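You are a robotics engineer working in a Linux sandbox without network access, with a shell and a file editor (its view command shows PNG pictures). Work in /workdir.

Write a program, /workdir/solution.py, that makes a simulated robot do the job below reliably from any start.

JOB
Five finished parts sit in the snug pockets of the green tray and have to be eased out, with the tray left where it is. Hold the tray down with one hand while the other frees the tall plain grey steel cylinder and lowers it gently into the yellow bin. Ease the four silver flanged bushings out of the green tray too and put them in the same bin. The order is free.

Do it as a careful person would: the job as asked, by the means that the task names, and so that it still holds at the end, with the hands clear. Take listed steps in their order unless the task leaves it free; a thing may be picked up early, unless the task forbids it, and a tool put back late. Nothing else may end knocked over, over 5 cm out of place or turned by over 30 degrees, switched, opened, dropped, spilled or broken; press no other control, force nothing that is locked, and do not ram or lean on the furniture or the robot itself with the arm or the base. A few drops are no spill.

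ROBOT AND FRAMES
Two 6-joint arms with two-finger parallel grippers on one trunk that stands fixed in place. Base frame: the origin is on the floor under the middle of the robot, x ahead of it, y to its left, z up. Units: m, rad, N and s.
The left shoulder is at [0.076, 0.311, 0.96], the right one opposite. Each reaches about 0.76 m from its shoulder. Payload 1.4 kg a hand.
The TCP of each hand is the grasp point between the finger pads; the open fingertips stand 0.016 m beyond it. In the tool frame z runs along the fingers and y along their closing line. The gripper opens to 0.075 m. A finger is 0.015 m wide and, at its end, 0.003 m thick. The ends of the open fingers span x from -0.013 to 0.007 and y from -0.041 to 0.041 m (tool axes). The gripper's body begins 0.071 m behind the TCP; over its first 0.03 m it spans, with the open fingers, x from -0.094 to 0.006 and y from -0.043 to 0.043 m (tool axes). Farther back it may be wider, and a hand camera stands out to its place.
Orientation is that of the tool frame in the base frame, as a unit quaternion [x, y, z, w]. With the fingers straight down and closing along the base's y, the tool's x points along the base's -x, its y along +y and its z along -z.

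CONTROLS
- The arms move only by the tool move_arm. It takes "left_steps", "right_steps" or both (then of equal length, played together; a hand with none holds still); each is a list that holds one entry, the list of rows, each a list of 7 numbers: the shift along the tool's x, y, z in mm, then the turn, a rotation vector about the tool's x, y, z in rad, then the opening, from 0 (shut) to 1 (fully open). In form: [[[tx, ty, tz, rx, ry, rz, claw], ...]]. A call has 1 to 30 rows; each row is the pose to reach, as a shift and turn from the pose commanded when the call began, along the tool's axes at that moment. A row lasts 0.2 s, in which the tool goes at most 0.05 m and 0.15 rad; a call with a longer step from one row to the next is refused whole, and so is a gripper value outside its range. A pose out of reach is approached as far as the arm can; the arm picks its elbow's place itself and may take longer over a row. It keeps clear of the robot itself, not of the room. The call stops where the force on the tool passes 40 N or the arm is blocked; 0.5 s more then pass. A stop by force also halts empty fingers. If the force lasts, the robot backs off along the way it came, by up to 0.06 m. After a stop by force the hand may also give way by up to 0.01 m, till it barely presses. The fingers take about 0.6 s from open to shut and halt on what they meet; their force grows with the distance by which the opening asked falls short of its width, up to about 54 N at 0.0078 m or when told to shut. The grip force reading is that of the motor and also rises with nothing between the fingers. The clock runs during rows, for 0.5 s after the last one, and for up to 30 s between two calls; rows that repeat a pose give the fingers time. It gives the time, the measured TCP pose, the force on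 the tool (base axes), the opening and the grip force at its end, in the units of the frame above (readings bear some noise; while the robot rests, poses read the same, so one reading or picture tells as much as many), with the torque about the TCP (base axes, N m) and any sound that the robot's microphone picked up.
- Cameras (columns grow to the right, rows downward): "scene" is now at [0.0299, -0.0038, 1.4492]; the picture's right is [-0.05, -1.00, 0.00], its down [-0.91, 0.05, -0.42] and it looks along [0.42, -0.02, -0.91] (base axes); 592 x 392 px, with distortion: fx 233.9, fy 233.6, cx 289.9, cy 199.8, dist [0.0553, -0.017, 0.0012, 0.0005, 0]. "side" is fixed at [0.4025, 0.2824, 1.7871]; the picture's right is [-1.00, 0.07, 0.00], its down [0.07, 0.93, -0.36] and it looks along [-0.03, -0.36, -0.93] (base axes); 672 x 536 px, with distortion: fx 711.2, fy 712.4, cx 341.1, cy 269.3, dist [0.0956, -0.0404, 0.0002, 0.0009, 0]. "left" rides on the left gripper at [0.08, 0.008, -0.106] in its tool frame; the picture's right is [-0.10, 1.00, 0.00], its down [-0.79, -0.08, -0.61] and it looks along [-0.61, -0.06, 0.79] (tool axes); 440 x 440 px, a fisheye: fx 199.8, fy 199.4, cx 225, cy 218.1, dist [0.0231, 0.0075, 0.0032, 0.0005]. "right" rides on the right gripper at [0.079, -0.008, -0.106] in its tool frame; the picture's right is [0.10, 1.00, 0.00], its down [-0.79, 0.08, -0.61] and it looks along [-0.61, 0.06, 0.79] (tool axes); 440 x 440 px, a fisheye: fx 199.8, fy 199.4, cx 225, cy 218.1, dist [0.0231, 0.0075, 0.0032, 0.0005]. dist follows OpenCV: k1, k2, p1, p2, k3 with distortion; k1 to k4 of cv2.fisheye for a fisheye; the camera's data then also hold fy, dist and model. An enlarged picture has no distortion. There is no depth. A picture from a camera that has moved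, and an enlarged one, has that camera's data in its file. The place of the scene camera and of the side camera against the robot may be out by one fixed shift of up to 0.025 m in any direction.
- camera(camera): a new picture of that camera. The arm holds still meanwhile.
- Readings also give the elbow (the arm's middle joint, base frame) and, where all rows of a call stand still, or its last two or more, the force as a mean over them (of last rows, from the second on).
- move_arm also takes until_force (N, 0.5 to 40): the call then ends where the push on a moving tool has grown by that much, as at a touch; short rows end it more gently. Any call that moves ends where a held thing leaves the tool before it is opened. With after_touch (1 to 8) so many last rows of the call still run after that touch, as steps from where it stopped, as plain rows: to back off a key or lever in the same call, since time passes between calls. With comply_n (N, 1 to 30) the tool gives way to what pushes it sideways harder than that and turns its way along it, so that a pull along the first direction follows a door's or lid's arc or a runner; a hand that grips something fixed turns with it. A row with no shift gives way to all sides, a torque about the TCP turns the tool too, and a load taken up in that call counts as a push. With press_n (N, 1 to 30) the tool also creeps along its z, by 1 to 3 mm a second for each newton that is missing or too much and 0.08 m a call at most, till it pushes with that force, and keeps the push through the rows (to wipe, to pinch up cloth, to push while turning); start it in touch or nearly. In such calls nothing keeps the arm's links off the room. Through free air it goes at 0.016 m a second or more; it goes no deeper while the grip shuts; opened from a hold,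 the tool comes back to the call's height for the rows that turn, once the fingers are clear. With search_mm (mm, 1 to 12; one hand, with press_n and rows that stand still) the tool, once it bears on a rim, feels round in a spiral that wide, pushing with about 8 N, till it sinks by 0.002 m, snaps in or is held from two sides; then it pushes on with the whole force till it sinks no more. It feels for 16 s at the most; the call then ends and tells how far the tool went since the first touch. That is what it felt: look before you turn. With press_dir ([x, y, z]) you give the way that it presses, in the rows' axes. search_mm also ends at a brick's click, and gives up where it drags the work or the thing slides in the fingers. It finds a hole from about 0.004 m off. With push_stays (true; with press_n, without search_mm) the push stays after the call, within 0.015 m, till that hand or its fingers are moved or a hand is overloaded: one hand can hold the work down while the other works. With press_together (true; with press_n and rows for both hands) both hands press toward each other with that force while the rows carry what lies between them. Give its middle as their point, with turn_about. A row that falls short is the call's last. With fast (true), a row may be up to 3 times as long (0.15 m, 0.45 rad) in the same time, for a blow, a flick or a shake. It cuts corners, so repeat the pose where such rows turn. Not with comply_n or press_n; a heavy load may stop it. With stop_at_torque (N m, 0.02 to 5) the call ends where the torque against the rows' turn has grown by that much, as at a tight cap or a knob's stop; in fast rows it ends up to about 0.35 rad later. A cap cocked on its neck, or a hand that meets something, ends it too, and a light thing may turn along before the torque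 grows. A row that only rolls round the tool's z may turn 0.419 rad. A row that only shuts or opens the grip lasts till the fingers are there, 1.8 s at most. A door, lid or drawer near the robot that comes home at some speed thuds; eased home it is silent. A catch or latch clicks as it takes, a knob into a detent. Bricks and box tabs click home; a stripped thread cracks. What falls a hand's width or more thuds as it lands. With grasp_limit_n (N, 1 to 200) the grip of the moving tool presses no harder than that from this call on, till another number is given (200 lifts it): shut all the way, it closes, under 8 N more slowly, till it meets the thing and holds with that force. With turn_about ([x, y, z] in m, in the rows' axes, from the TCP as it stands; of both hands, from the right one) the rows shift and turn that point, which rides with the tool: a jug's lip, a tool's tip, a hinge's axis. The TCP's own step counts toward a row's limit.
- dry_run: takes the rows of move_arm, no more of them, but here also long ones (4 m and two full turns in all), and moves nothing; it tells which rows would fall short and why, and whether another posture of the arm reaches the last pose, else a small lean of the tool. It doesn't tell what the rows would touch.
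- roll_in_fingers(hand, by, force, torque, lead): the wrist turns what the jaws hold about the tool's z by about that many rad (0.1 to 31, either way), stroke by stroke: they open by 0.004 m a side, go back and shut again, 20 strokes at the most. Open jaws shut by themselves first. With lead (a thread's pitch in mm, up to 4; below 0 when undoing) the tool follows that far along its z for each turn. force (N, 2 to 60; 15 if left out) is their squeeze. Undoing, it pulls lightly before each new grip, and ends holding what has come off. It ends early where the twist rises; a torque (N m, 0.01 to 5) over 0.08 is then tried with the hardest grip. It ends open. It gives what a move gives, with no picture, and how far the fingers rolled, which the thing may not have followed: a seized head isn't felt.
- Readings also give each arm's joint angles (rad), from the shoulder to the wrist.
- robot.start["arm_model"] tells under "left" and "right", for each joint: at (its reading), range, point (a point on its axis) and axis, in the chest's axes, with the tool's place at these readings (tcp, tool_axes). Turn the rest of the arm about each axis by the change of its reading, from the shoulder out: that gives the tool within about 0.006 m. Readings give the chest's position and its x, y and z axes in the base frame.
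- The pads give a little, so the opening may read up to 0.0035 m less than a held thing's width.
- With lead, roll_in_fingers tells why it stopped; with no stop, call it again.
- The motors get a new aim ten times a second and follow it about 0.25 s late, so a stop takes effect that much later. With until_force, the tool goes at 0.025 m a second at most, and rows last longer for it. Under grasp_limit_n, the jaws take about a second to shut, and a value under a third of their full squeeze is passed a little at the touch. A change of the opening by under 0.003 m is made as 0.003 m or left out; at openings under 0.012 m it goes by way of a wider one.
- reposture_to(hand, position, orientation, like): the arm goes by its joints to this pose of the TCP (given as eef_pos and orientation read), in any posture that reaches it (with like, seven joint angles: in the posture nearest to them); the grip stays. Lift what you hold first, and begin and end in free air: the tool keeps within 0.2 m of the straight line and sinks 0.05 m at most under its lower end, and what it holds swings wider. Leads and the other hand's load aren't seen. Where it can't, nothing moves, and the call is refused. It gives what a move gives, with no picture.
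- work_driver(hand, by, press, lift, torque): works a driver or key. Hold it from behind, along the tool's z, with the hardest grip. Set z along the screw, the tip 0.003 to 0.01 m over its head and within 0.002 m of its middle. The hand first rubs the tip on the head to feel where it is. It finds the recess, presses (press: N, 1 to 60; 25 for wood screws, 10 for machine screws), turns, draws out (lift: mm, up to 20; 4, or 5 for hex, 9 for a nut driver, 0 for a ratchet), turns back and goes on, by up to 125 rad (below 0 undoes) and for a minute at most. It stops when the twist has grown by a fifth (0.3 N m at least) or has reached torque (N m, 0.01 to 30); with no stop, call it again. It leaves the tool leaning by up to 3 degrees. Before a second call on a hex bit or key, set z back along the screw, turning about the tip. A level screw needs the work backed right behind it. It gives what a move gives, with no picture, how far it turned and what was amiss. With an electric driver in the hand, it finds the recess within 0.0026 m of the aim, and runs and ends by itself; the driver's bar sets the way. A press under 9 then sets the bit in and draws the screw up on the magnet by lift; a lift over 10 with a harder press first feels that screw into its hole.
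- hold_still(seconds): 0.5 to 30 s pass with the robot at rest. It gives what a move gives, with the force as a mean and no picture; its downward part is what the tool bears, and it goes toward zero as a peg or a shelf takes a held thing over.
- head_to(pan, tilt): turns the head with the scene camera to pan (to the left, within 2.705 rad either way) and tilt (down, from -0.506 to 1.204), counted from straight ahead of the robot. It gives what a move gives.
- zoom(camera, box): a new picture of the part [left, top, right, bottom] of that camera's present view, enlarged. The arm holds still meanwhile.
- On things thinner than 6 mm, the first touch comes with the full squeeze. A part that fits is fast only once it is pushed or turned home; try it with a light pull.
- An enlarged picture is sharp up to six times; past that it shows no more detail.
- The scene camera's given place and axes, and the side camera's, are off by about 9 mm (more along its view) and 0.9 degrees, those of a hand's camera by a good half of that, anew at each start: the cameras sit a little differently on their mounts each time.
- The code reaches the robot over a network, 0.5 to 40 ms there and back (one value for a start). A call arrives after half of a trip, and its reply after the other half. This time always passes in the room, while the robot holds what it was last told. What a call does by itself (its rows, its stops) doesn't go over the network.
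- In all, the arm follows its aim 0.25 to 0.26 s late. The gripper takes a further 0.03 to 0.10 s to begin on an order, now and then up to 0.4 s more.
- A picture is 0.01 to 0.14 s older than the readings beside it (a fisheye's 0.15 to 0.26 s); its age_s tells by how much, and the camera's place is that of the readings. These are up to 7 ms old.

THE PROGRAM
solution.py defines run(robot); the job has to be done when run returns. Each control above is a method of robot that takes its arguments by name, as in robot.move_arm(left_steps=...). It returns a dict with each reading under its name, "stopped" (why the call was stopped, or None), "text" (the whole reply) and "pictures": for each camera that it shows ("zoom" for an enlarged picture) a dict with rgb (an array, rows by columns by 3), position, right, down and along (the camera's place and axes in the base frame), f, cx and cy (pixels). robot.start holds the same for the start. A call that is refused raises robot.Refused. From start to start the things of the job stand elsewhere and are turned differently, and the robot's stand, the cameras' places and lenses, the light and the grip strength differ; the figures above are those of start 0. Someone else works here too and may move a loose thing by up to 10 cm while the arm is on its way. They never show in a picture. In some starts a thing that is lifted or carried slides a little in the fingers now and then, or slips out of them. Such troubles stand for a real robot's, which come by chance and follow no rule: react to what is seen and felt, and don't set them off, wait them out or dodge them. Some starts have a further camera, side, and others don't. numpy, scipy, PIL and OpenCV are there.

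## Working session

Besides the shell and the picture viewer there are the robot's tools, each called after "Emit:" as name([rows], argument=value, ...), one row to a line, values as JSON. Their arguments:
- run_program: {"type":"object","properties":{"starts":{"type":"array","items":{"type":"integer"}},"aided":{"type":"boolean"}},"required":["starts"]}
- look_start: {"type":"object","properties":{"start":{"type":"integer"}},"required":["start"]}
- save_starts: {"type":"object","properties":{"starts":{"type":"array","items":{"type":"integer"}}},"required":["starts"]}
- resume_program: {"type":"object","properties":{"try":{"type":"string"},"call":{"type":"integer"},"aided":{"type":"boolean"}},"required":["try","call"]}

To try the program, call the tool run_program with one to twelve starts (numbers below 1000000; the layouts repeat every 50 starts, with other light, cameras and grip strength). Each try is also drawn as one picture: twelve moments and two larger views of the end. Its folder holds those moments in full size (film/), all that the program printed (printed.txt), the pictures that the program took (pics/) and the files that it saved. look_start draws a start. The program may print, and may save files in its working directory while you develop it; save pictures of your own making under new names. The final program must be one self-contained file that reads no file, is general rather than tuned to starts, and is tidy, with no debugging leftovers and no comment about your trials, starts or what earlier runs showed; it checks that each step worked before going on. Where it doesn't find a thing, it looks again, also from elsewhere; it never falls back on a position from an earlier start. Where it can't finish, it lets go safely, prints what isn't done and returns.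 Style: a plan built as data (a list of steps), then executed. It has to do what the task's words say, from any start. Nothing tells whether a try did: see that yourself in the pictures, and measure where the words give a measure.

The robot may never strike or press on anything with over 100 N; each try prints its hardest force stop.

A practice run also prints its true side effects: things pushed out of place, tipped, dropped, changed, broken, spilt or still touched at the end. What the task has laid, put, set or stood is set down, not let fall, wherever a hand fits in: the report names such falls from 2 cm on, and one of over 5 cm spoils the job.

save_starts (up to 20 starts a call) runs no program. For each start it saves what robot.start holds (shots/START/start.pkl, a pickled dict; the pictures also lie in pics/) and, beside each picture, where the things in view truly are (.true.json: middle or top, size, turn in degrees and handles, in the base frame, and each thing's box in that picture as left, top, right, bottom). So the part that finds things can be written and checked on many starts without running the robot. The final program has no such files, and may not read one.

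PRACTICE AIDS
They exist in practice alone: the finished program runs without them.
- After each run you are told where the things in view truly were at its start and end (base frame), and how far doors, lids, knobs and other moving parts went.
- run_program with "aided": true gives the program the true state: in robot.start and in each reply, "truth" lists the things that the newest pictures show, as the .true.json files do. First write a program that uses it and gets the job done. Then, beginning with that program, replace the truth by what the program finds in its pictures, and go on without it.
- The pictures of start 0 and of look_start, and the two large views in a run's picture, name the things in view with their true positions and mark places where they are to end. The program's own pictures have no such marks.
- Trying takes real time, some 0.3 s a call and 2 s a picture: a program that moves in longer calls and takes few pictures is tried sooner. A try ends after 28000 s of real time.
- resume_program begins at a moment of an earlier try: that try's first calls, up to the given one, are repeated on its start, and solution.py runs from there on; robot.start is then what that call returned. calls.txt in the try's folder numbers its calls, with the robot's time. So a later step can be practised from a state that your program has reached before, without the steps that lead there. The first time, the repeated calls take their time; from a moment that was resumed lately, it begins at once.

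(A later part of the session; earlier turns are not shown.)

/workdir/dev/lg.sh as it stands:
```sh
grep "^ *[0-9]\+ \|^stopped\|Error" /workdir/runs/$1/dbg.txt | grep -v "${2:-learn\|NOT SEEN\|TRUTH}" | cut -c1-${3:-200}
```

View /workdir/view/a.png

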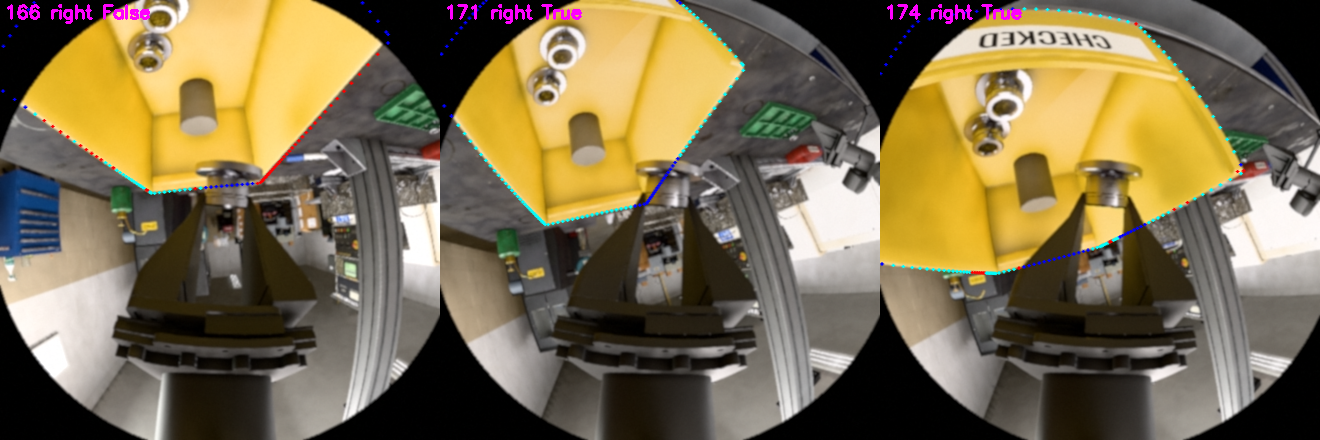

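Emit:
run_program(starts=[311,312,313,314,315,316,317,318,319,320,321,360])

```text
start 311: the program ran to its end; ended at 513 s after 250 calls; force stops 0; side effects: none; picture: runs/037_start311/film.png
truly, at the start (base frame, m): pocket tray middle [0.47, 0.079, 0.723], turned -90.0 degrees; steel blank middle [0.445, 0.003, 0.749], turned -90.0 degrees; parts bin middle [0.396, -0.214, 0.777], turned 84.0 degrees; flanged bushing middle [0.445, 0.104, 0.732], turned -90.0 degrees; flanged bushing middle [0.495, 0.104, 0.732], turned -90.0 degrees; flanged bushing middle [0.495, 0.054, 0.732], turned -90.0 degrees; flanged bushing middle [0.495, 0.155, 0.732], turned -90.0 degrees
truly, at the end (base frame, m): pocket tray middle [0.471, 0.078, 0.723], turned -90.0 degrees; steel blank middle [0.317, -0.207, 0.749], turned -54.0 degrees; parts bin middle [0.396, -0.214, 0.777], turned 84.0 degrees; flanged bushing middle [0.478, -0.263, 0.732], turned -78.0 degrees; flanged bushing middle [0.433, -0.218, 0.732], turned -149.0 degrees; flanged bushing middle [0.396, -0.253, 0.732], turned -45.0 degrees; flanged bushing middle [0.486, -0.204, 0.732], turned -141.0 degrees
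truly, parts that move: gauge lifting lever turns from 0 (shut) to 60 (open) degrees: 0 at the start, 0 to 0 on the way, 0 at the end; bench scale tare button slides from 0 (shut) to 2 (open) mm: -0 at the start, -0 to -0 on the way, -0 at the end; gauge power button slides from 0 (shut) to 3 (open) mm: -0 at the start, -0 to -0 on the way, -0 at the end; gauge plunger slides from 0 (shut) to 21 (open) mm: -0 at the start, -0 to -0 on the way, -0 at the end
All five parts are in the bin.

start 312: the program ran to its end; ended at 631 s after 285 calls; force stops 0; side effects: none; picture: runs/037_start312/film.png
truly, at the start (base frame, m): pocket tray middle [0.302, 0.363, 0.723], turned -45.0 degrees; steel blank middle [0.338, 0.291, 0.749], turned -45.0 degrees; parts bin middle [0.506, 0.064, 0.777], turned -45.0 degrees; flanged bushing middle [0.266, 0.363, 0.732], turned -45.0 degrees; flanged bushing middle [0.302, 0.398, 0.732], turned -45.0 degrees; flanged bushing middle [0.338, 0.363, 0.732], turned -45.0 degrees; flanged bushing middle [0.266, 0.434, 0.732], turned -45.0 degrees; marker pen middle [0.599, 0.462, 0.724], turned -37.0 degrees
truly, at the end (base frame, m): pocket tray middle [0.301, 0.36, 0.723], turned -46.0 degrees; steel blank middle [0.563, 0.12, 0.749], turned 151.0 degrees; parts bin middle [0.506, 0.064, 0.777], turned -45.0 degrees; flanged bushing middle [0.433, 0.045, 0.732], turned -158.0 degrees; flanged bushing middle [0.473, 0.003, 0.732], turned 17.0 degrees; flanged bushing middle [0.478, 0.087, 0.732], turned -94.0 degrees; flanged bushing middle [0.519, 0.043, 0.732], turned -74.0 degrees; reject tray middle [0.158, 0.7, 0.735], turned -45.0 degrees
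truly, parts that move: bench scale tare button slides from 0 (shut) to 2 (open) mm: -0 at the start, -0 to -0 on the way, -0 at the end; gauge lifting lever turns from 0 (shut) to 60 (open) degrees: 0 at the start, 0 to 0 on the way, 0 at the end; gauge power button slides from 0 (shut) to 3 (open) mm: -0 at the start, -0 to -0 on the way, -0 at the end; gauge plunger slides from 0 (shut) to 21 (open) mm: -0 at the start, -0 to -0 on the way, -0 at the end
All five parts are in the bin.

start 313: the program ran to its end; ended at 1136 s after 545 calls; force stops 0; side effects: spare blank was dropped, not set down; picture: runs/037_start313/film.png
truly, at the start (base frame, m): pocket tray middle [0.52, 0.237, 0.723], turned -90.0 degrees; steel blank middle [0.495, 0.161, 0.749], turned -90.0 degrees; parts bin middle [0.461, -0.146, 0.777], turned -17.0 degrees; flanged bushing middle [0.495, 0.262, 0.732], turned -90.0 degrees; flanged bushing middle [0.545, 0.262, 0.732], turned -90.0 degrees; flanged bushing middle [0.545, 0.212, 0.732], turned -90.0 degrees; flanged bushing middle [0.545, 0.313, 0.732], turned -90.0 degrees; bench scale tare button middle [0.639, -0.315, 0.734], slid to -0.0 (shut 0.0, open 0.002); bench scale middle [0.725, -0.26, 0.724], turned -90.0 degrees
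truly, at the end (base frame, m): pocket tray middle [0.521, 0.241, 0.723], turned -89.0 degrees; steel blank middle [0.494, -0.137, 0.742], turned 27.0 degrees; parts bin middle [0.483, -0.154, 0.777], turned -23.0 degrees; flanged bushing middle [0.45, -0.231, 0.732], turned -46.0 degrees; flanged bushing middle [0.497, -0.217, 0.732], turned -117.0 degrees; flanged bushing middle [0.428, -0.185, 0.732], turned -71.0 degrees; flanged bushing middle [0.501, -0.217, 0.758], turned -137.0 degrees
truly, parts that move: bench scale tare button slides from 0 (shut) to 2 (open) mm: -0 at the start, -0 to -0 on the way, -0 at the end; gauge lifting lever turns from 0 (shut) to 60 (open) degrees: 0 at the start, 0 to 0 on the way, 0 at the end; gauge power button slides from 0 (shut) to 3 (open) mm: -0 at the start, -0 to -0 on the way, -0 at the end; gauge plunger slides from 0 (shut) to 21 (open) mm: -0 at the start, -0 to -0 on the way, -0 at the end
put part 1 of 5 into the bin: the steel cylinder does not get down to its spot
put part 1 of 5 into the bin: the steel cylinder does not get down to its spot
put part 1 of 5 into the bin: the steel cylinder does not get down to its spot
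put part 1 of 5 into the bin: the steel cylinder does not get down to its spot
put part 1 of 5 into the bin: the steel cylinder does not get down to its spot
put part 1 of 5 into the bin: the right arm stopped short: stopped in row 20 (right hand): the held thing left the tool; the commanded pose is now the measured one
put part 1 of 5 into the bin: the steel cylinder slipped out of the right hand
put part 2 of 5 into the bin: the flanged bushing slipped out of the right hand
put part 2 of 5 into the bin: the right hand missed the flanged bushing
All five parts are in the bin.

start 314: the program ran to its end; ended at 644 s after 304 calls; force stops 0; side effects: none; picture: runs/037_start314/film.png
truly, at the start (base frame, m): pocket tray middle [0.52, 0.122, 0.723], turned -90.0 degrees; steel blank middle [0.495, 0.046, 0.749], turned -90.0 degrees; parts bin middle [0.494, -0.321, 0.777], turned 173.0 degrees; flanged bushing middle [0.495, 0.147, 0.732], turned -90.0 degrees; flanged bushing middle [0.545, 0.147, 0.732], turned -90.0 degrees; flanged bushing middle [0.545, 0.097, 0.732], turned -90.0 degrees; flanged bushing middle [0.545, 0.198, 0.732], turned -90.0 degrees
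truly, at the end (base frame, m): pocket tray middle [0.52, 0.121, 0.723], turned -90.0 degrees; steel blank middle [0.481, -0.406, 0.749], turned 94.0 degrees; parts bin middle [0.494, -0.321, 0.777], turned 173.0 degrees; flanged bushing middle [0.474, -0.264, 0.732], turned -69.0 degrees; flanged bushing middle [0.518, -0.305, 0.732], turned 143.0 degrees; flanged bushing middle [0.535, -0.359, 0.732], turned 118.0 degrees; flanged bushing middle [0.451, -0.331, 0.732], turned -132.0 degrees
truly, parts that move: bench scale tare button slides from 0 (shut) to 2 (open) mm: -0 at the start, -0 to -0 on the way, -0 at the end; gauge lifting lever turns from 0 (shut) to 60 (open) degrees: 0 at the start, 0 to 0 on the way, 0 at the end; gauge power button slides from 0 (shut) to 3 (open) mm: -0 at the start, -0 to -0 on the way, -0 at the end; gauge plunger slides from 0 (shut) to 21 (open) mm: -0 at the start, -0 to -0 on the way, -0 at the end
put part 3 of 5 into the bin: the flanged bushing slipped out of the right hand
All five parts are in the bin.

start 315: the program ran to its end; ended at 488 s after 235 calls; force stops 0; side effects: none; picture: runs/037_start315/film.png
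truly, at the start (base frame, m): pocket tray middle [0.52, 0.052, 0.723], turned -90.0 degrees; steel blank middle [0.495, -0.024, 0.749], turned -90.0 degrees; parts bin middle [0.502, -0.359, 0.777], turned -171.0 degrees; flanged bushing middle [0.495, 0.077, 0.732], turned -90.0 degrees; flanged bushing middle [0.545, 0.077, 0.732], turned -90.0 degrees; flanged bushing middle [0.545, 0.027, 0.732], turned -90.0 degrees; flanged bushing middle [0.545, 0.128, 0.732], turned -90.0 degrees
truly, at the end (base frame, m): pocket tray middle [0.518, 0.052, 0.723], turned -90.0 degrees; steel blank middle [0.515, -0.436, 0.749], turned 87.0 degrees; parts bin middle [0.502, -0.359, 0.777], turned -171.0 degrees; flanged bushing middle [0.507, -0.375, 0.732], turned 98.0 degrees; flanged bushing middle [0.512, -0.276, 0.732], turned -108.0 degrees; flanged bushing middle [0.459, -0.33, 0.732], turned -125.0 degrees; flanged bushing middle [0.52, -0.324, 0.732], turned 163.0 degrees
truly, parts that move: bench scale tare button slides from 0 (shut) to 2 (open) mm: -0 at the start, -0 to -0 on the way, -0 at the end; gauge lifting lever turns from 0 (shut) to 60 (open) degrees: 0 at the start, 0 to 0 on the way, 0 at the end; gauge power button slides from 0 (shut) to 3 (open) mm: -0 at the start, -0 to -0 on the way, -0 at the end; gauge plunger slides from 0 (shut) to 21 (open) mm: -0 at the start, -0 to -0 on the way, -0 at the end
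All five parts are in the bin.

start 316: the program ran to its end; ended at 879 s after 417 calls; force stops 0; side effects: none; picture: runs/037_start316/film.png
truly, at the start (base frame, m): pocket tray middle [0.52, 0.214, 0.723], turned -90.0 degrees; steel blank middle [0.495, 0.138, 0.749], turned -90.0 degrees; parts bin middle [0.553, -0.052, 0.777], turned 87.0 degrees; flanged bushing middle [0.495, 0.239, 0.732], turned -90.0 degrees; flanged bushing middle [0.545, 0.239, 0.732], turned -90.0 degrees; flanged bushing middle [0.545, 0.189, 0.732], turned -90.0 degrees; flanged bushing middle [0.545, 0.29, 0.732], turned -90.0 degrees; bench scale tare button middle [0.639, -0.315, 0.734], slid to -0.0 (shut 0.0, open 0.002); bench scale middle [0.725, -0.26, 0.724], turned -90.0 degrees
truly, at the end (base frame, m): pocket tray middle [0.52, 0.214, 0.723], turned -90.0 degrees; steel blank middle [0.539, -0.047, 0.749], turned -23.0 degrees; parts bin middle [0.582, -0.049, 0.777], turned 90.0 degrees; flanged bushing middle [0.67, -0.049, 0.758], turned -127.0 degrees; flanged bushing middle [0.545, 0.24, 0.732], turned -90.0 degrees; flanged bushing middle [0.67, -0.051, 0.732], turned -133.0 degrees; flanged bushing middle [0.545, 0.29, 0.732], turned -90.0 degrees
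truly, parts that move: bench scale tare button slides from 0 (shut) to 2 (open) mm: -0 at the start, -0 to -0 on the way, -0 at the end; gauge lifting lever turns from 0 (shut) to 60 (open) degrees: 0 at the start, 0 to 0 on the way, 0 at the end; gauge power button slides from 0 (shut) to 3 (open) mm: -0 at the start, -0 to -0 on the way, -0 at the end; gauge plunger slides from 0 (shut) to 21 (open) mm: -0 at the start, -0 to -0 on the way, -0 at the end; oil can plunger slides from 0 (shut) to 15 (open) mm: -0 at the start, -0 to -0 on the way, -0 at the end
put part 1 of 5 into the bin: the steel cylinder slipped out of the right hand
put part 1 of 5 into the bin: the steel cylinder does not get down to its spot
put part 1 of 5 into the bin: the steel cylinder does not get down to its spot
put part 1 of 5 into the bin: the steel cylinder does not get down to its spot
put part 1 of 5 into the bin: the right hand has met something on its way down
put part 1 of 5 into the bin: the bin has been moved
put part 1 of 5 into the bin: the steel cylinder slipped out of the right hand
put part 4 of 5 into the bin: no hand can take a part on toward the bin
put part 4 of 5 into the bin: no hand can take a part on toward the bin
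put part 4 of 5 into the bin: no hand can take a part on toward the bin
put part 4 of 5 into the bin: no hand can take a part on toward the bin
put part 4 of 5 into the bin: no hand can take a part on toward the bin
put part 4 of 5 into the bin: no hand can take a part on toward the bin
put part 4 of 5 into the bin: no hand can take a part on toward the bin
put part 4 of 5 into the bin: no hand can take a part on toward the bin
Not done: put part 4 of 5 into the bin; put part 5 of 5 into the bin; take the hands clear
A flanged bushing is not in the bin.
A flanged bushing is not in the bin.

start 317: the program ran to its end; ended at 455 s after 219 calls; force stops 0; side effects: none; picture: runs/037_start317/film.png
truly, at the start (base frame, m): pocket tray middle [0.52, 0.0, 0.723], turned -90.0 degrees; steel blank middle [0.495, -0.076, 0.749], turned -90.0 degrees; parts bin middle [0.462, -0.439, 0.777], turned -90.0 degrees; flanged bushing middle [0.495, 0.025, 0.732], turned -90.0 degrees; flanged bushing middle [0.545, 0.025, 0.732], turned -90.0 degrees; flanged bushing middle [0.545, -0.025, 0.732], turned -90.0 degrees; flanged bushing middle [0.545, 0.076, 0.732], turned -90.0 degrees
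truly, at the end (base frame, m): pocket tray middle [0.518, 0.003, 0.723], turned -90.0 degrees; steel blank middle [0.426, -0.4, 0.749], turned -127.0 degrees; parts bin middle [0.462, -0.439, 0.777], turned -90.0 degrees; flanged bushing middle [0.478, -0.44, 0.732], turned -137.0 degrees; flanged bushing middle [0.4, -0.459, 0.732], turned -137.0 degrees; flanged bushing middle [0.528, -0.481, 0.732], turned 166.0 degrees; flanged bushing middle [0.528, -0.422, 0.732], turned -138.0 degrees
truly, parts that move: bench scale tare button slides from 0 (shut) to 2 (open) mm: -0 at the start, -0 to -0 on the way, -0 at the end; gauge lifting lever turns from 0 (shut) to 60 (open) degrees: 0 at the start, 0 to 0 on the way, 0 at the end; gauge power button slides from 0 (shut) to 3 (open) mm: -0 at the start, -0 to -0 on the way, -0 at the end; gauge plunger slides from 0 (shut) to 21 (open) mm: -0 at the start, -0 to -0 on the way, -0 at the end
All five parts are in the bin.

start 318: the program ran to its end; ended at 2632 s after 829 calls; force stops 0; side effects: none; picture: runs/037_start318/film.png
truly, at the start (base frame, m): pocket tray middle [0.52, 0.163, 0.723], turned -90.0 degrees; steel blank middle [0.495, 0.087, 0.749], turned -90.0 degrees; parts bin middle [0.477, -0.215, 0.777], turned 170.0 degrees; flanged bushing middle [0.495, 0.188, 0.732], turned -90.0 degrees; flanged bushing middle [0.545, 0.188, 0.732], turned -90.0 degrees; flanged bushing middle [0.545, 0.138, 0.732], turned -90.0 degrees; flanged bushing middle [0.545, 0.239, 0.732], turned -90.0 degrees; bench scale tare button middle [0.639, -0.315, 0.734], slid to -0.0 (shut 0.0, open 0.002); bench scale middle [0.725, -0.26, 0.724], turned -90.0 degrees
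truly, at the end (base frame, m): pocket tray middle [0.518, 0.163, 0.723], turned -90.0 degrees; steel blank middle [0.477, -0.245, 0.749], turned -171.0 degrees; parts bin middle [0.478, -0.215, 0.777], turned 170.0 degrees; flanged bushing middle [0.496, -0.131, 0.735], turned -79.0 degrees; flanged bushing middle [0.527, -0.174, 0.732], turned -85.0 degrees; flanged bushing middle [0.46, -0.145, 0.732], turned -98.0 degrees; flanged bushing middle [0.483, -0.197, 0.732], turned -137.0 degrees
truly, parts that move: bench scale tare button slides from 0 (shut) to 2 (open) mm: -0 at the start, -0 to -0 on the way, -0 at the end; gauge lifting lever turns from 0 (shut) to 60 (open) degrees: 0 at the start, 0 to 0 on the way, 0 at the end; gauge power button slides from 0 (shut) to 3 (open) mm: -0 at the start, -0 to -0 on the way, -0 at the end; gauge plunger slides from 0 (shut) to 21 (open) mm: -0 at the start, -0 to -0 on the way, -0 at the end
put part 2 of 5 into the bin: the flanged bushing slipped out of the right hand
put part 2 of 5 into the bin: the flanged bushing is not to be seen
put part 2 of 5 into the bin: the flanged bushing is not to be seen
put part 2 of 5 into the bin: the flanged bushing does not get down to its spot
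put part 2 of 5 into the bin: the flanged bushing does not get down to its spot
put part 5 of 5 into the bin: the flanged bushing is not to be seen
put part 5 of 5 into the bin: the flanged bushing is not to be seen
put part 5 of 5 into the bin: the flanged bushing is not to be seen
put part 5 of 5 into the bin: the flanged bushing is not to be seen
put part 5 of 5 into the bin: the flanged bushing is not to be seen
put part 5 of 5 into the bin: the flanged bushing is not to be seen
All five parts are in the bin.

start 319: the program ran to its end; ended at 441 s after 233 calls; force stops 0; side effects: none; picture: runs/037_start319/film.png
truly, at the start (base frame, m): pocket tray middle [0.57, 0.048, 0.723], turned -90.0 degrees; steel blank middle [0.545, -0.028, 0.749], turned -90.0 degrees; parts bin middle [0.537, -0.205, 0.777], turned -10.0 degrees; flanged bushing middle [0.545, 0.073, 0.732], turned -90.0 degrees; flanged bushing middle [0.595, 0.073, 0.732], turned -90.0 degrees; flanged bushing middle [0.595, 0.023, 0.732], turned -90.0 degrees; flanged bushing middle [0.595, 0.124, 0.732], turned -90.0 degrees
truly, at the end (base frame, m): pocket tray middle [0.569, 0.048, 0.723], turned -90.0 degrees; steel blank middle [0.549, -0.127, 0.749], turned 23.0 degrees; parts bin middle [0.537, -0.205, 0.777], turned -10.0 degrees; flanged bushing middle [0.531, -0.253, 0.732], turned -75.0 degrees; flanged bushing middle [0.567, -0.293, 0.732], turned 149.0 degrees; flanged bushing middle [0.541, -0.188, 0.732], turned -34.0 degrees; flanged bushing middle [0.578, -0.231, 0.732], turned -62.0 degrees
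truly, parts that move: bench scale tare button slides from 0 (shut) to 2 (open) mm: -0 at the start, -0 to -0 on the way, -0 at the end; gauge lifting lever turns from 0 (shut) to 60 (open) degrees: 0 at the start, 0 to 0 on the way, 0 at the end; gauge power button slides from 0 (shut) to 3 (open) mm: -0 at the start, -0 to -0 on the way, -0 at the end; gauge plunger slides from 0 (shut) to 21 (open) mm: -0 at the start, -0 to -0 on the way, -0 at the end
All five parts are in the bin.

start 320: the program ran to its end; ended at 462 s after 215 calls; force stops 0; side effects: none; picture: runs/037_start320/film.png
truly, at the start (base frame, m): pocket tray middle [0.486, 0.08, 0.723], turned -90.0 degrees; steel blank middle [0.461, 0.004, 0.749], turned -90.0 degrees; parts bin middle [0.453, -0.302, 0.777], turned -31.0 degrees; flanged bushing middle [0.461, 0.105, 0.732], turned -90.0 degrees; flanged bushing middle [0.511, 0.105, 0.732], turned -90.0 degrees; flanged bushing middle [0.511, 0.055, 0.732], turned -90.0 degrees; flanged bushing middle [0.511, 0.156, 0.732], turned -90.0 degrees; bench scale tare button middle [0.639, -0.365, 0.734], slid to -0.0 (shut 0.0, open 0.002); bench scale middle [0.725, -0.31, 0.724], turned -90.0 degrees
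truly, at the end (base frame, m): pocket tray middle [0.485, 0.08, 0.723], turned -90.0 degrees; steel blank middle [0.403, -0.31, 0.749], turned -69.0 degrees; parts bin middle [0.453, -0.302, 0.777], turned -31.0 degrees; flanged bushing middle [0.467, -0.288, 0.732], turned -78.0 degrees; flanged bushing middle [0.441, -0.367, 0.732], turned -99.0 degrees; flanged bushing middle [0.528, -0.267, 0.732], turned -146.0 degrees; flanged bushing middle [0.472, -0.241, 0.732], turned -78.0 degrees
truly, parts that move: bench scale tare button slides from 0 (shut) to 2 (open) mm: -0 at the start, -0 to -0 on the way, -0 at the end; gauge lifting lever turns from 0 (shut) to 60 (open) degrees: 0 at the start, 0 to 0 on the way, 0 at the end; gauge power button slides from 0 (shut) to 3 (open) mm: -0 at the start, -0 to -0 on the way, -0 at the end; gauge plunger slides from 0 (shut) to 21 (open) mm: -0 at the start, -0 to -0 on the way, -0 at the end
All five parts are in the bin.

start 321: the program ran to its end; ended at 459 s after 230 calls; force stops 0; side effects: none; picture: runs/037_start321/film.png
truly, at the start (base frame, m): pocket tray middle [0.52, 0.142, 0.723], turned -90.0 degrees; steel blank middle [0.495, 0.066, 0.749], turned -90.0 degrees; parts bin middle [0.494, -0.094, 0.777], turned -69.0 degrees; flanged bushing middle [0.495, 0.167, 0.732], turned -90.0 degrees; flanged bushing middle [0.545, 0.167, 0.732], turned -90.0 degrees; flanged bushing middle [0.545, 0.117, 0.732], turned -90.0 degrees; flanged bushing middle [0.545, 0.218, 0.732], turned -90.0 degrees; bench scale tare button middle [0.639, -0.365, 0.734], slid to -0.0 (shut 0.0, open 0.002); bench scale middle [0.725, -0.31, 0.724], turned -90.0 degrees
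truly, at the end (base frame, m): pocket tray middle [0.518, 0.141, 0.723], turned -90.0 degrees; steel blank middle [0.529, -0.143, 0.749], turned -80.0 degrees; parts bin middle [0.496, -0.154, 0.777], turned -69.0 degrees; flanged bushing middle [0.435, -0.157, 0.732], turned -101.0 degrees; flanged bushing middle [0.49, -0.178, 0.732], turned -114.0 degrees; flanged bushing middle [0.47, -0.123, 0.732], turned -116.0 degrees; flanged bushing middle [0.451, -0.216, 0.732], turned -60.0 degrees
truly, parts that move: bench scale tare button slides from 0 (shut) to 2 (open) mm: -0 at the start, -0 to -0 on the way, -0 at the end; gauge lifting lever turns from 0 (shut) to 60 (open) degrees: 0 at the start, 0 to 0 on the way, 0 at the end; gauge power button slides from 0 (shut) to 3 (open) mm: -0 at the start, -0 to -0 on the way, -0 at the end; gauge plunger slides from 0 (shut) to 21 (open) mm: -0 at the start, -0 to -0 on the way, -0 at the end
All five parts are in the bin.

start 360: the program ran to its end; ended at 681 s after 333 calls; force stops 0; side effects: none; picture: runs/037_start360/film.png
truly, at the start (base frame, m): pocket tray middle [0.57, 0.245, 0.723], turned -90.0 degrees; steel blank middle [0.545, 0.169, 0.749], turned -90.0 degrees; parts bin middle [0.491, -0.125, 0.777], turned 23.0 degrees; flanged bushing middle [0.545, 0.27, 0.732], turned -90.0 degrees; flanged bushing middle [0.595, 0.27, 0.732], turned -90.0 degrees; flanged bushing middle [0.595, 0.22, 0.732], turned -90.0 degrees; flanged bushing middle [0.595, 0.321, 0.732], turned -90.0 degrees; bench scale tare button middle [0.689, -0.315, 0.734], slid to -0.0 (shut 0.0, open 0.002); bench scale middle [0.775, -0.26, 0.724], turned -90.0 degrees
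truly, at the end (base frame, m): pocket tray middle [0.568, 0.243, 0.723], turned -90.0 degrees; steel blank middle [0.492, -0.057, 0.749], turned -21.0 degrees; parts bin middle [0.491, -0.125, 0.777], turned 23.0 degrees; flanged bushing middle [0.463, -0.157, 0.732], turned -71.0 degrees; flanged bushing middle [0.497, -0.188, 0.732], turned -89.0 degrees; flanged bushing middle [0.513, -0.118, 0.732], turned -60.0 degrees; flanged bushing middle [0.546, -0.155, 0.732], turned -91.0 degrees
truly, parts that move: bench scale tare button slides from 0 (shut) to 2 (open) mm: -0 at the start, -0 to -0 on the way, -0 at the end; gauge lifting lever turns from 0 (shut) to 60 (open) degrees: 0 at the start, 0 to 0 on the way, 0 at the end; gauge power button slides from 0 (shut) to 3 (open) mm: -0 at the start, -0 to -0 on the way, -0 at the end; gauge plunger slides from 0 (shut) to 21 (open) mm: -0 at the start, -0 to -0 on the way, -0 at the end
All five parts are in the bin.
```

```bash
cd /workdir/dev; echo == 313; bash lg.sh 037_start313 "learn scene\|refine" 200 | sed 's/defl \[[^]]*\]//' | sed -n '10,125p'
```

```text
== 313
 26  travel right t 45.0 err [-1.4  1.2 -0.8] gap 0.0751
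 28 ROUTE steel cylinder tray | left tray [-75.8 -25.2   4. ] tilt 25 side 0 cost 2.2 | right tray [ 75.8 -25.2   4. ] tilt 55 side 0 cost 3.7 | right bin [20.5 62.7  4. ] tilt 55 side 0 cost 2.5 7.3s
 30  travel left t 58.1 err [-0.6  0.   0.1] gap 0.0
 32    learn left tray True 112 0.85 news [5.9 6.7 3.7] left [-0.1  0.3  0.1] thing [-2.9  1.1 -0.2]
 33   slide left z 80.2 err [-1.3 -0.7 -3.1]  F [-0.1, 0.2, -0.2] gap 0.0
 34   slide left z 40.2 err [-0.8  0.6  0.2]  F [1.6, 0.0, -1.4] gap 0.0
 35    learn left tray True 109 0.98 news [ 0.9  1.7 -0.6] left [ 0.   0.3 -0.2] thing [-0.4  0.3  0.5]
 36   slide left z 20.2 err [-1.5 -0.6  1.5]  F [1.3, -0.1, 1.9] gap 0.0
 43  travel right t 79.3 err [ 0.9 -1.   1. ] gap 0.06
 45    learn right tray True 39 0.93 news [ 1.4 -2.  -3.8] left [-0.7 -0.8 -0.7] thing [ 0.6  0.7 -0.3]
 46   slide right z 113.9 err [1.6 0.5 4.4]  F [3.8, 3.0, -0.2] gap 0.06
 47   slide right z 86.9 err [ 0.5 -0.6  1.6]  F [-1.5, -1.9, 0.2] gap 0.06
 48    learn right tray True 41 0.95 news [-2.3 -2.  -1. ] left [-1.1 -0.8 -0.6] thing [ 0.4 -0.  -0.1]
 49   slide right z 48.9 err [0.2 0.2 2.7]  F [-3.4, -2.3, 0.9] gap 0.06
 50   slide right z 48.9 err [ 0.1 -0.4  2. ]  F [-2.0, -2.3, 1.5] gap 0.06
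 52   slide right z 113.9 err [ -4.8  -1.3 -10.6]  F [-3.8, -3.4, -5.6] gap 0.0447
 55  travel right t 107.5 err [-3.2 -0.1 -3.3] gap 0.0441
 57    learn right bin True 44 0.92 news [ 0.7 -1.3 -0.2] left [ 0.4 -0.2  0. ] thing [ 0.1 -0.  -0.1]
 58   slide right z 193.9 err [-2.5 -1.7 -3.3]  F [1.2, 1.0, -4.7] gap 0.0441
 59   slide right z 128.9 err [-4.1 -0.8 -3.3]  F [3.8, 0.8, -5.9] gap 0.0441
 60    NOT SEEN right bin
 61   slide right z 128.9 err [-3.1 -1.6 -3.3]  F [-4.9, -0.4, -6.9] gap 0.0441
 62   slide right z 76.9 err [-3.3 -0.2 -2.5]  F [-1.2, -1.8, -4.0] gap 0.0441
 63    NOT SEEN right bin
 64   slide right z 76.9 err [-2.2 -1.3 -1.7]  F [3.5, 1.5, -7.3] gap 0.0441
 65   slide right z 62.9 err [-2.4 -0.9 -1.4]  F [0.0, 1.3, -7.3] gap 0.0441
 66   slide right z 52.9 err [3.2 2.6 8.2]  F [-1.1, -0.4, -6.1] gap 0.0441
 66   TOUCH 12.2
 66 SETBACK the steel cylinder does not get down to its spot
 69   slide right z 193.9 err [-1.4  0.2 -2.2]  F [1.6, -0.5, -3.2] gap 0.0441
 71  travel right t 137.1 err [-2.2 -0.3 -4.1] gap 0.0441
 73    learn right bin True 45 0.94 news [-0.9  0.5  0.1] left [-0.2  0.3 -0. ] thing [ 0. -0. -0.]
 74   slide right z 193.9 err [-2.  -0.4 -3.2]  F [-3.1, -0.9, -5.7] gap 0.0441
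 75   slide right z 128.9 err [-3.  -0.  -3.5]  F [-1.2, -1.1, -5.6] gap 0.0441
 76    NOT SEEN right bin
 77   slide right z 128.9 err [-1.9  0.8 -2.5]  F [1.1, -0.6, -3.4] gap 0.0441
 78   slide right z 76.9 err [-4.7 -0.7 -3.7]  F [-1.2, -0.7, -5.3] gap 0.0441
 79    NOT SEEN right bin
 80   slide right z 76.9 err [-2.1  0.2 -1.3]  F [1.5, -0.3, -4.3] gap 0.0441
 81   slide right z 62.9 err [-1.8  0.2 -0.6]  F [0.9, -0.4, -5.5] gap 0.0441
 82   slide right z 52.9 err [4.6 2.2 8. ]  F [1.4, 0.9, -3.6] gap 0.0441
 82   TOUCH 12.0
 82 SETBACK the steel cylinder does not get down to its spot
 85   slide right z 193.9 err [-0.4 -0.4 -1.4]  F [-2.0, -0.6, -5.1] gap 0.0441
 87  travel right t 166.9 err [-2.3 -1.3 -5.2] gap 0.0441
 89    learn right bin True 45 0.96 news [-0.9  1.6 -0. ] left [-0.5  1.2 -0.2] thing [ 0. -0.  0.]
 90   slide right z 193.9 err [-2.4  0.5 -3. ]  F [-2.8, -1.5, -5.9] gap 0.0441
 91   slide right z 128.9 err [-3.6  0.2 -3. ]  F [3.9, 0.9, -8.2] gap 0.0441
 92    NOT SEEN right bin
 93   slide right z 128.9 err [-3.5  0.  -3.6]  F [1.1, 0.2, -5.9] gap 0.0441
 94   slide right z 76.9 err [-3.2  0.  -1.6]  F [0.0, 0.5, -4.8] gap 0.0441
 95    NOT SEEN right bin
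 96   slide right z 76.9 err [-2.6 -0.6 -2.5]  F [1.8, 0.0, -5.6] gap 0.0441
 97   slide right z 62.9 err [-0.7  0.5  1.1]  F [0.1, -0.3, -5.7] gap 0.0441
 98   slide right z 52.9 err [ 5.9  2.1 11.4]  F [-3.7, -0.2, -2.4] gap 0.0441
 98   TOUCH 15.4
 98 SETBACK the steel cylinder does not get down to its spot
101   slide right z 193.9 err [-1.1  0.6 -1.1]  F [-0.1, -0.8, -3.9] gap 0.0441
103  travel right t 197.2 err [1.2 0.5 1.3] gap 0.0441
106   slide left z 80.2 err [-1.2  0.2 -2.6]  F [-3.5, 0.5, 0.2] gap 0.0
107  travel left t 208.0 err [-0.5 -0.6 -0.1] gap 0.0
112  travel left t 214.8 err [-2.2 -0.4 -0.5] gap 0.0
113    learn left tray True 155 0.83 news [-3.3 -1.3 -1.1] left [-0.2 -0.2 -0.2] thing [ 2.7 -3.2  0.6]
114  travel left t 219.1 err [1.8 0.9 1.3] gap 0.0
115    learn left bin True 183 0.91 news [ 4.5  0.6 -4.7] left [ 0.2 -0.3  0. ] thing [-2.4  4.  -1. ]
117  travel left t 226.7 err [-0.  -0.9 -0.3] gap 0.0
120  travel right t 238.4 err [-3.3 -3.3 -5.1] gap 0.0438
121    NOT SEEN right tray
122  travel right t 242.5 err [-2.7 -0.5 -0.4] gap 0.0438
123    NOT SEEN right tray
124  travel right t 245.5 err [-2.7 -1.3 -7.7] gap 0.0438
125    NOT SEEN right tray
126  travel right t 251.2 err [ 0.5  1.6 -0. ] gap 0.0438
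127    learn right bin True 110 0.86 news [1.4 3.3 0.9] left [-0.2  0.3  0.1] thing [-0.6 -1.2 -0.1]
129  travel right t 258.1 err [1.5 0.  0.7] gap 0.0438
133  travel right t 273.2 err [-3.6 -1.6 -3.5] gap 0.0438
135    learn right bin True 49 0.96 news [ 2.  -3.7 -1.7] left [ 0.1 -1.1  0.1] thing [0.3 0.4 0. ]
136   slide right z 193.9 err [-1.9 -1.9 -2.6]  F [-1.8, -0.1, -7.3] gap 0.0438
137   slide right z 128.9 err [-1.5 -1.4 -3. ]  F [2.8, 0.2, -7.5] gap 0.0438
138    NOT SEEN right bin
139   slide right z 128.9 err [-0.8 -1.2 -2.8]  F [4.5, 0.7, -7.1] gap 0.0438
140   slide right z 76.9 err [-0.7 -0.8  2.2]  F [-1.3, 0.4, -6.3] gap 0.0438
141    learn right bin True 25 0.83 news [-1.5 -5.6 -1.4] left [-0.6 -3.3 -0.4] thing [ 1.   0.8 -0.2]
142   slide right z 76.9 err [-1.6 -1.   1.2]  F [4.4, -1.2, -7.3] gap 0.0438
143   slide right z 62.9 err [ 1.   3.8 12.5]  F [-4.4, -0.7, -3.0] gap 0.0438
143   TOUCH 26.5
143 SETBACK the steel cylinder does not get down to its spot
144   slide right z 193.9 err [-2.2 -1.2 -2.4]  F [-0.8, 0.5, -7.8] gap 0.0438
146  travel right t 300.4 err [-2.1 -0.9 -3.2] gap 0.0438
148    learn right bin True 44 0.92 news [0.1 1.6 0.7] left [ 0.4  1.1 -0.1] thing [ 0.2 -0.1 -0.1]
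149   slide right z 193.9 err [-2.7  0.1 -3.8]  F [-5.5, -2.4, -6.7] gap 0.0438
150   slide right z 128.9 err [-3.7 -1.  -4.3]  F [-1.4, -0.7, -6.2] gap 0.0438
151    NOT SEEN right bin
152   slide right z 128.9 err [-3.2 -0.9 -3.8]  F [-1.1, -1.0, -4.3] gap 0.0438
153   slide right z 76.9 err [-1.3 -0.7  0.6]  F [-2.3, -1.0, -3.7] gap 0.0438
154    learn right bin True 40 0.93 news [-1.9 -1.  -1. ] left [-0.2 -0.6 -0.1] thing [ 0.1  0.2 -0.2]
155   slide right z 76.9 err [-1.9 -0.1 -0.4]  F [-0.7, -1.2, -6.6] gap 0.0438
156   slide right z 62.9 err [ 5.9  3.  12.5]  F [-3.5, -0.2, -0.5] gap 0.0438
156   TOUCH 26.5
156 SETBACK the steel cylinder does not get down to its spot
157 !! t: 316.1
stopped in row 20 (right hand): the held thing left the tool; the commanded pose is now the measured one
159 SETBACK the right arm stopped short: stopped in row 20 (right hand): the held thing left the tool; the commanded pose is now the measured one
162 SETBACK the steel cylinder slipped out of the right hand
163   slide right z 344.3 err [-0.   0.1  0. ]  F [-0.4, 0.4, -0.2] gap 0.0
165  travel right t 328.9 err [0.8 0.7 0.6] gap 0.0
170  travel left t 335.8 err [-0.5  0.1 -0.5] gap 0.0
171    learn left tray True 146 0.83 news [ 1.8 -0.9  3.3] left [-0.3 -0.  -0. ] thing [ 2.4 -0.3 -0.7]
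172  travel left t 339.9 err [-0.1  1.6 -0.1] gap 0.0
173    learn left bin True 149 1.00 news [-2.5  1.3 -4.7] left [-0.7 -0.3 -0.5] thing [ 0.9  1.3 -0.2]
175  travel left t 347.7 err [-0.5 -0.2 -0.1] gap 0.0
177  travel right t 356.1 err [ 0.2 -0.8  0.2] gap 0.0
178    learn right tray True 124 0.88 news [-1.5  3.5  0.6] left [ 0.   0.2 -0.9] thing [-0.5 -0.5  0.3]
179  travel right t 360.9 err [-1.2 -0.7  0.6] gap 0.0
180    learn right bin True 125 0.95 news [0.6 2.9 1.2] left [0.8 0.3 0.3] thing [-1.8 -1.  -0.4]
181  travel right t 365.8 err [0.6 0.6 0.8] gap 0.0
```

```bash
cd /workdir/dev; python v.py 037_start313 "cam=='right' and 44<call<135 and (name=='bin' or call<52)"
```

```text
(no output)
```

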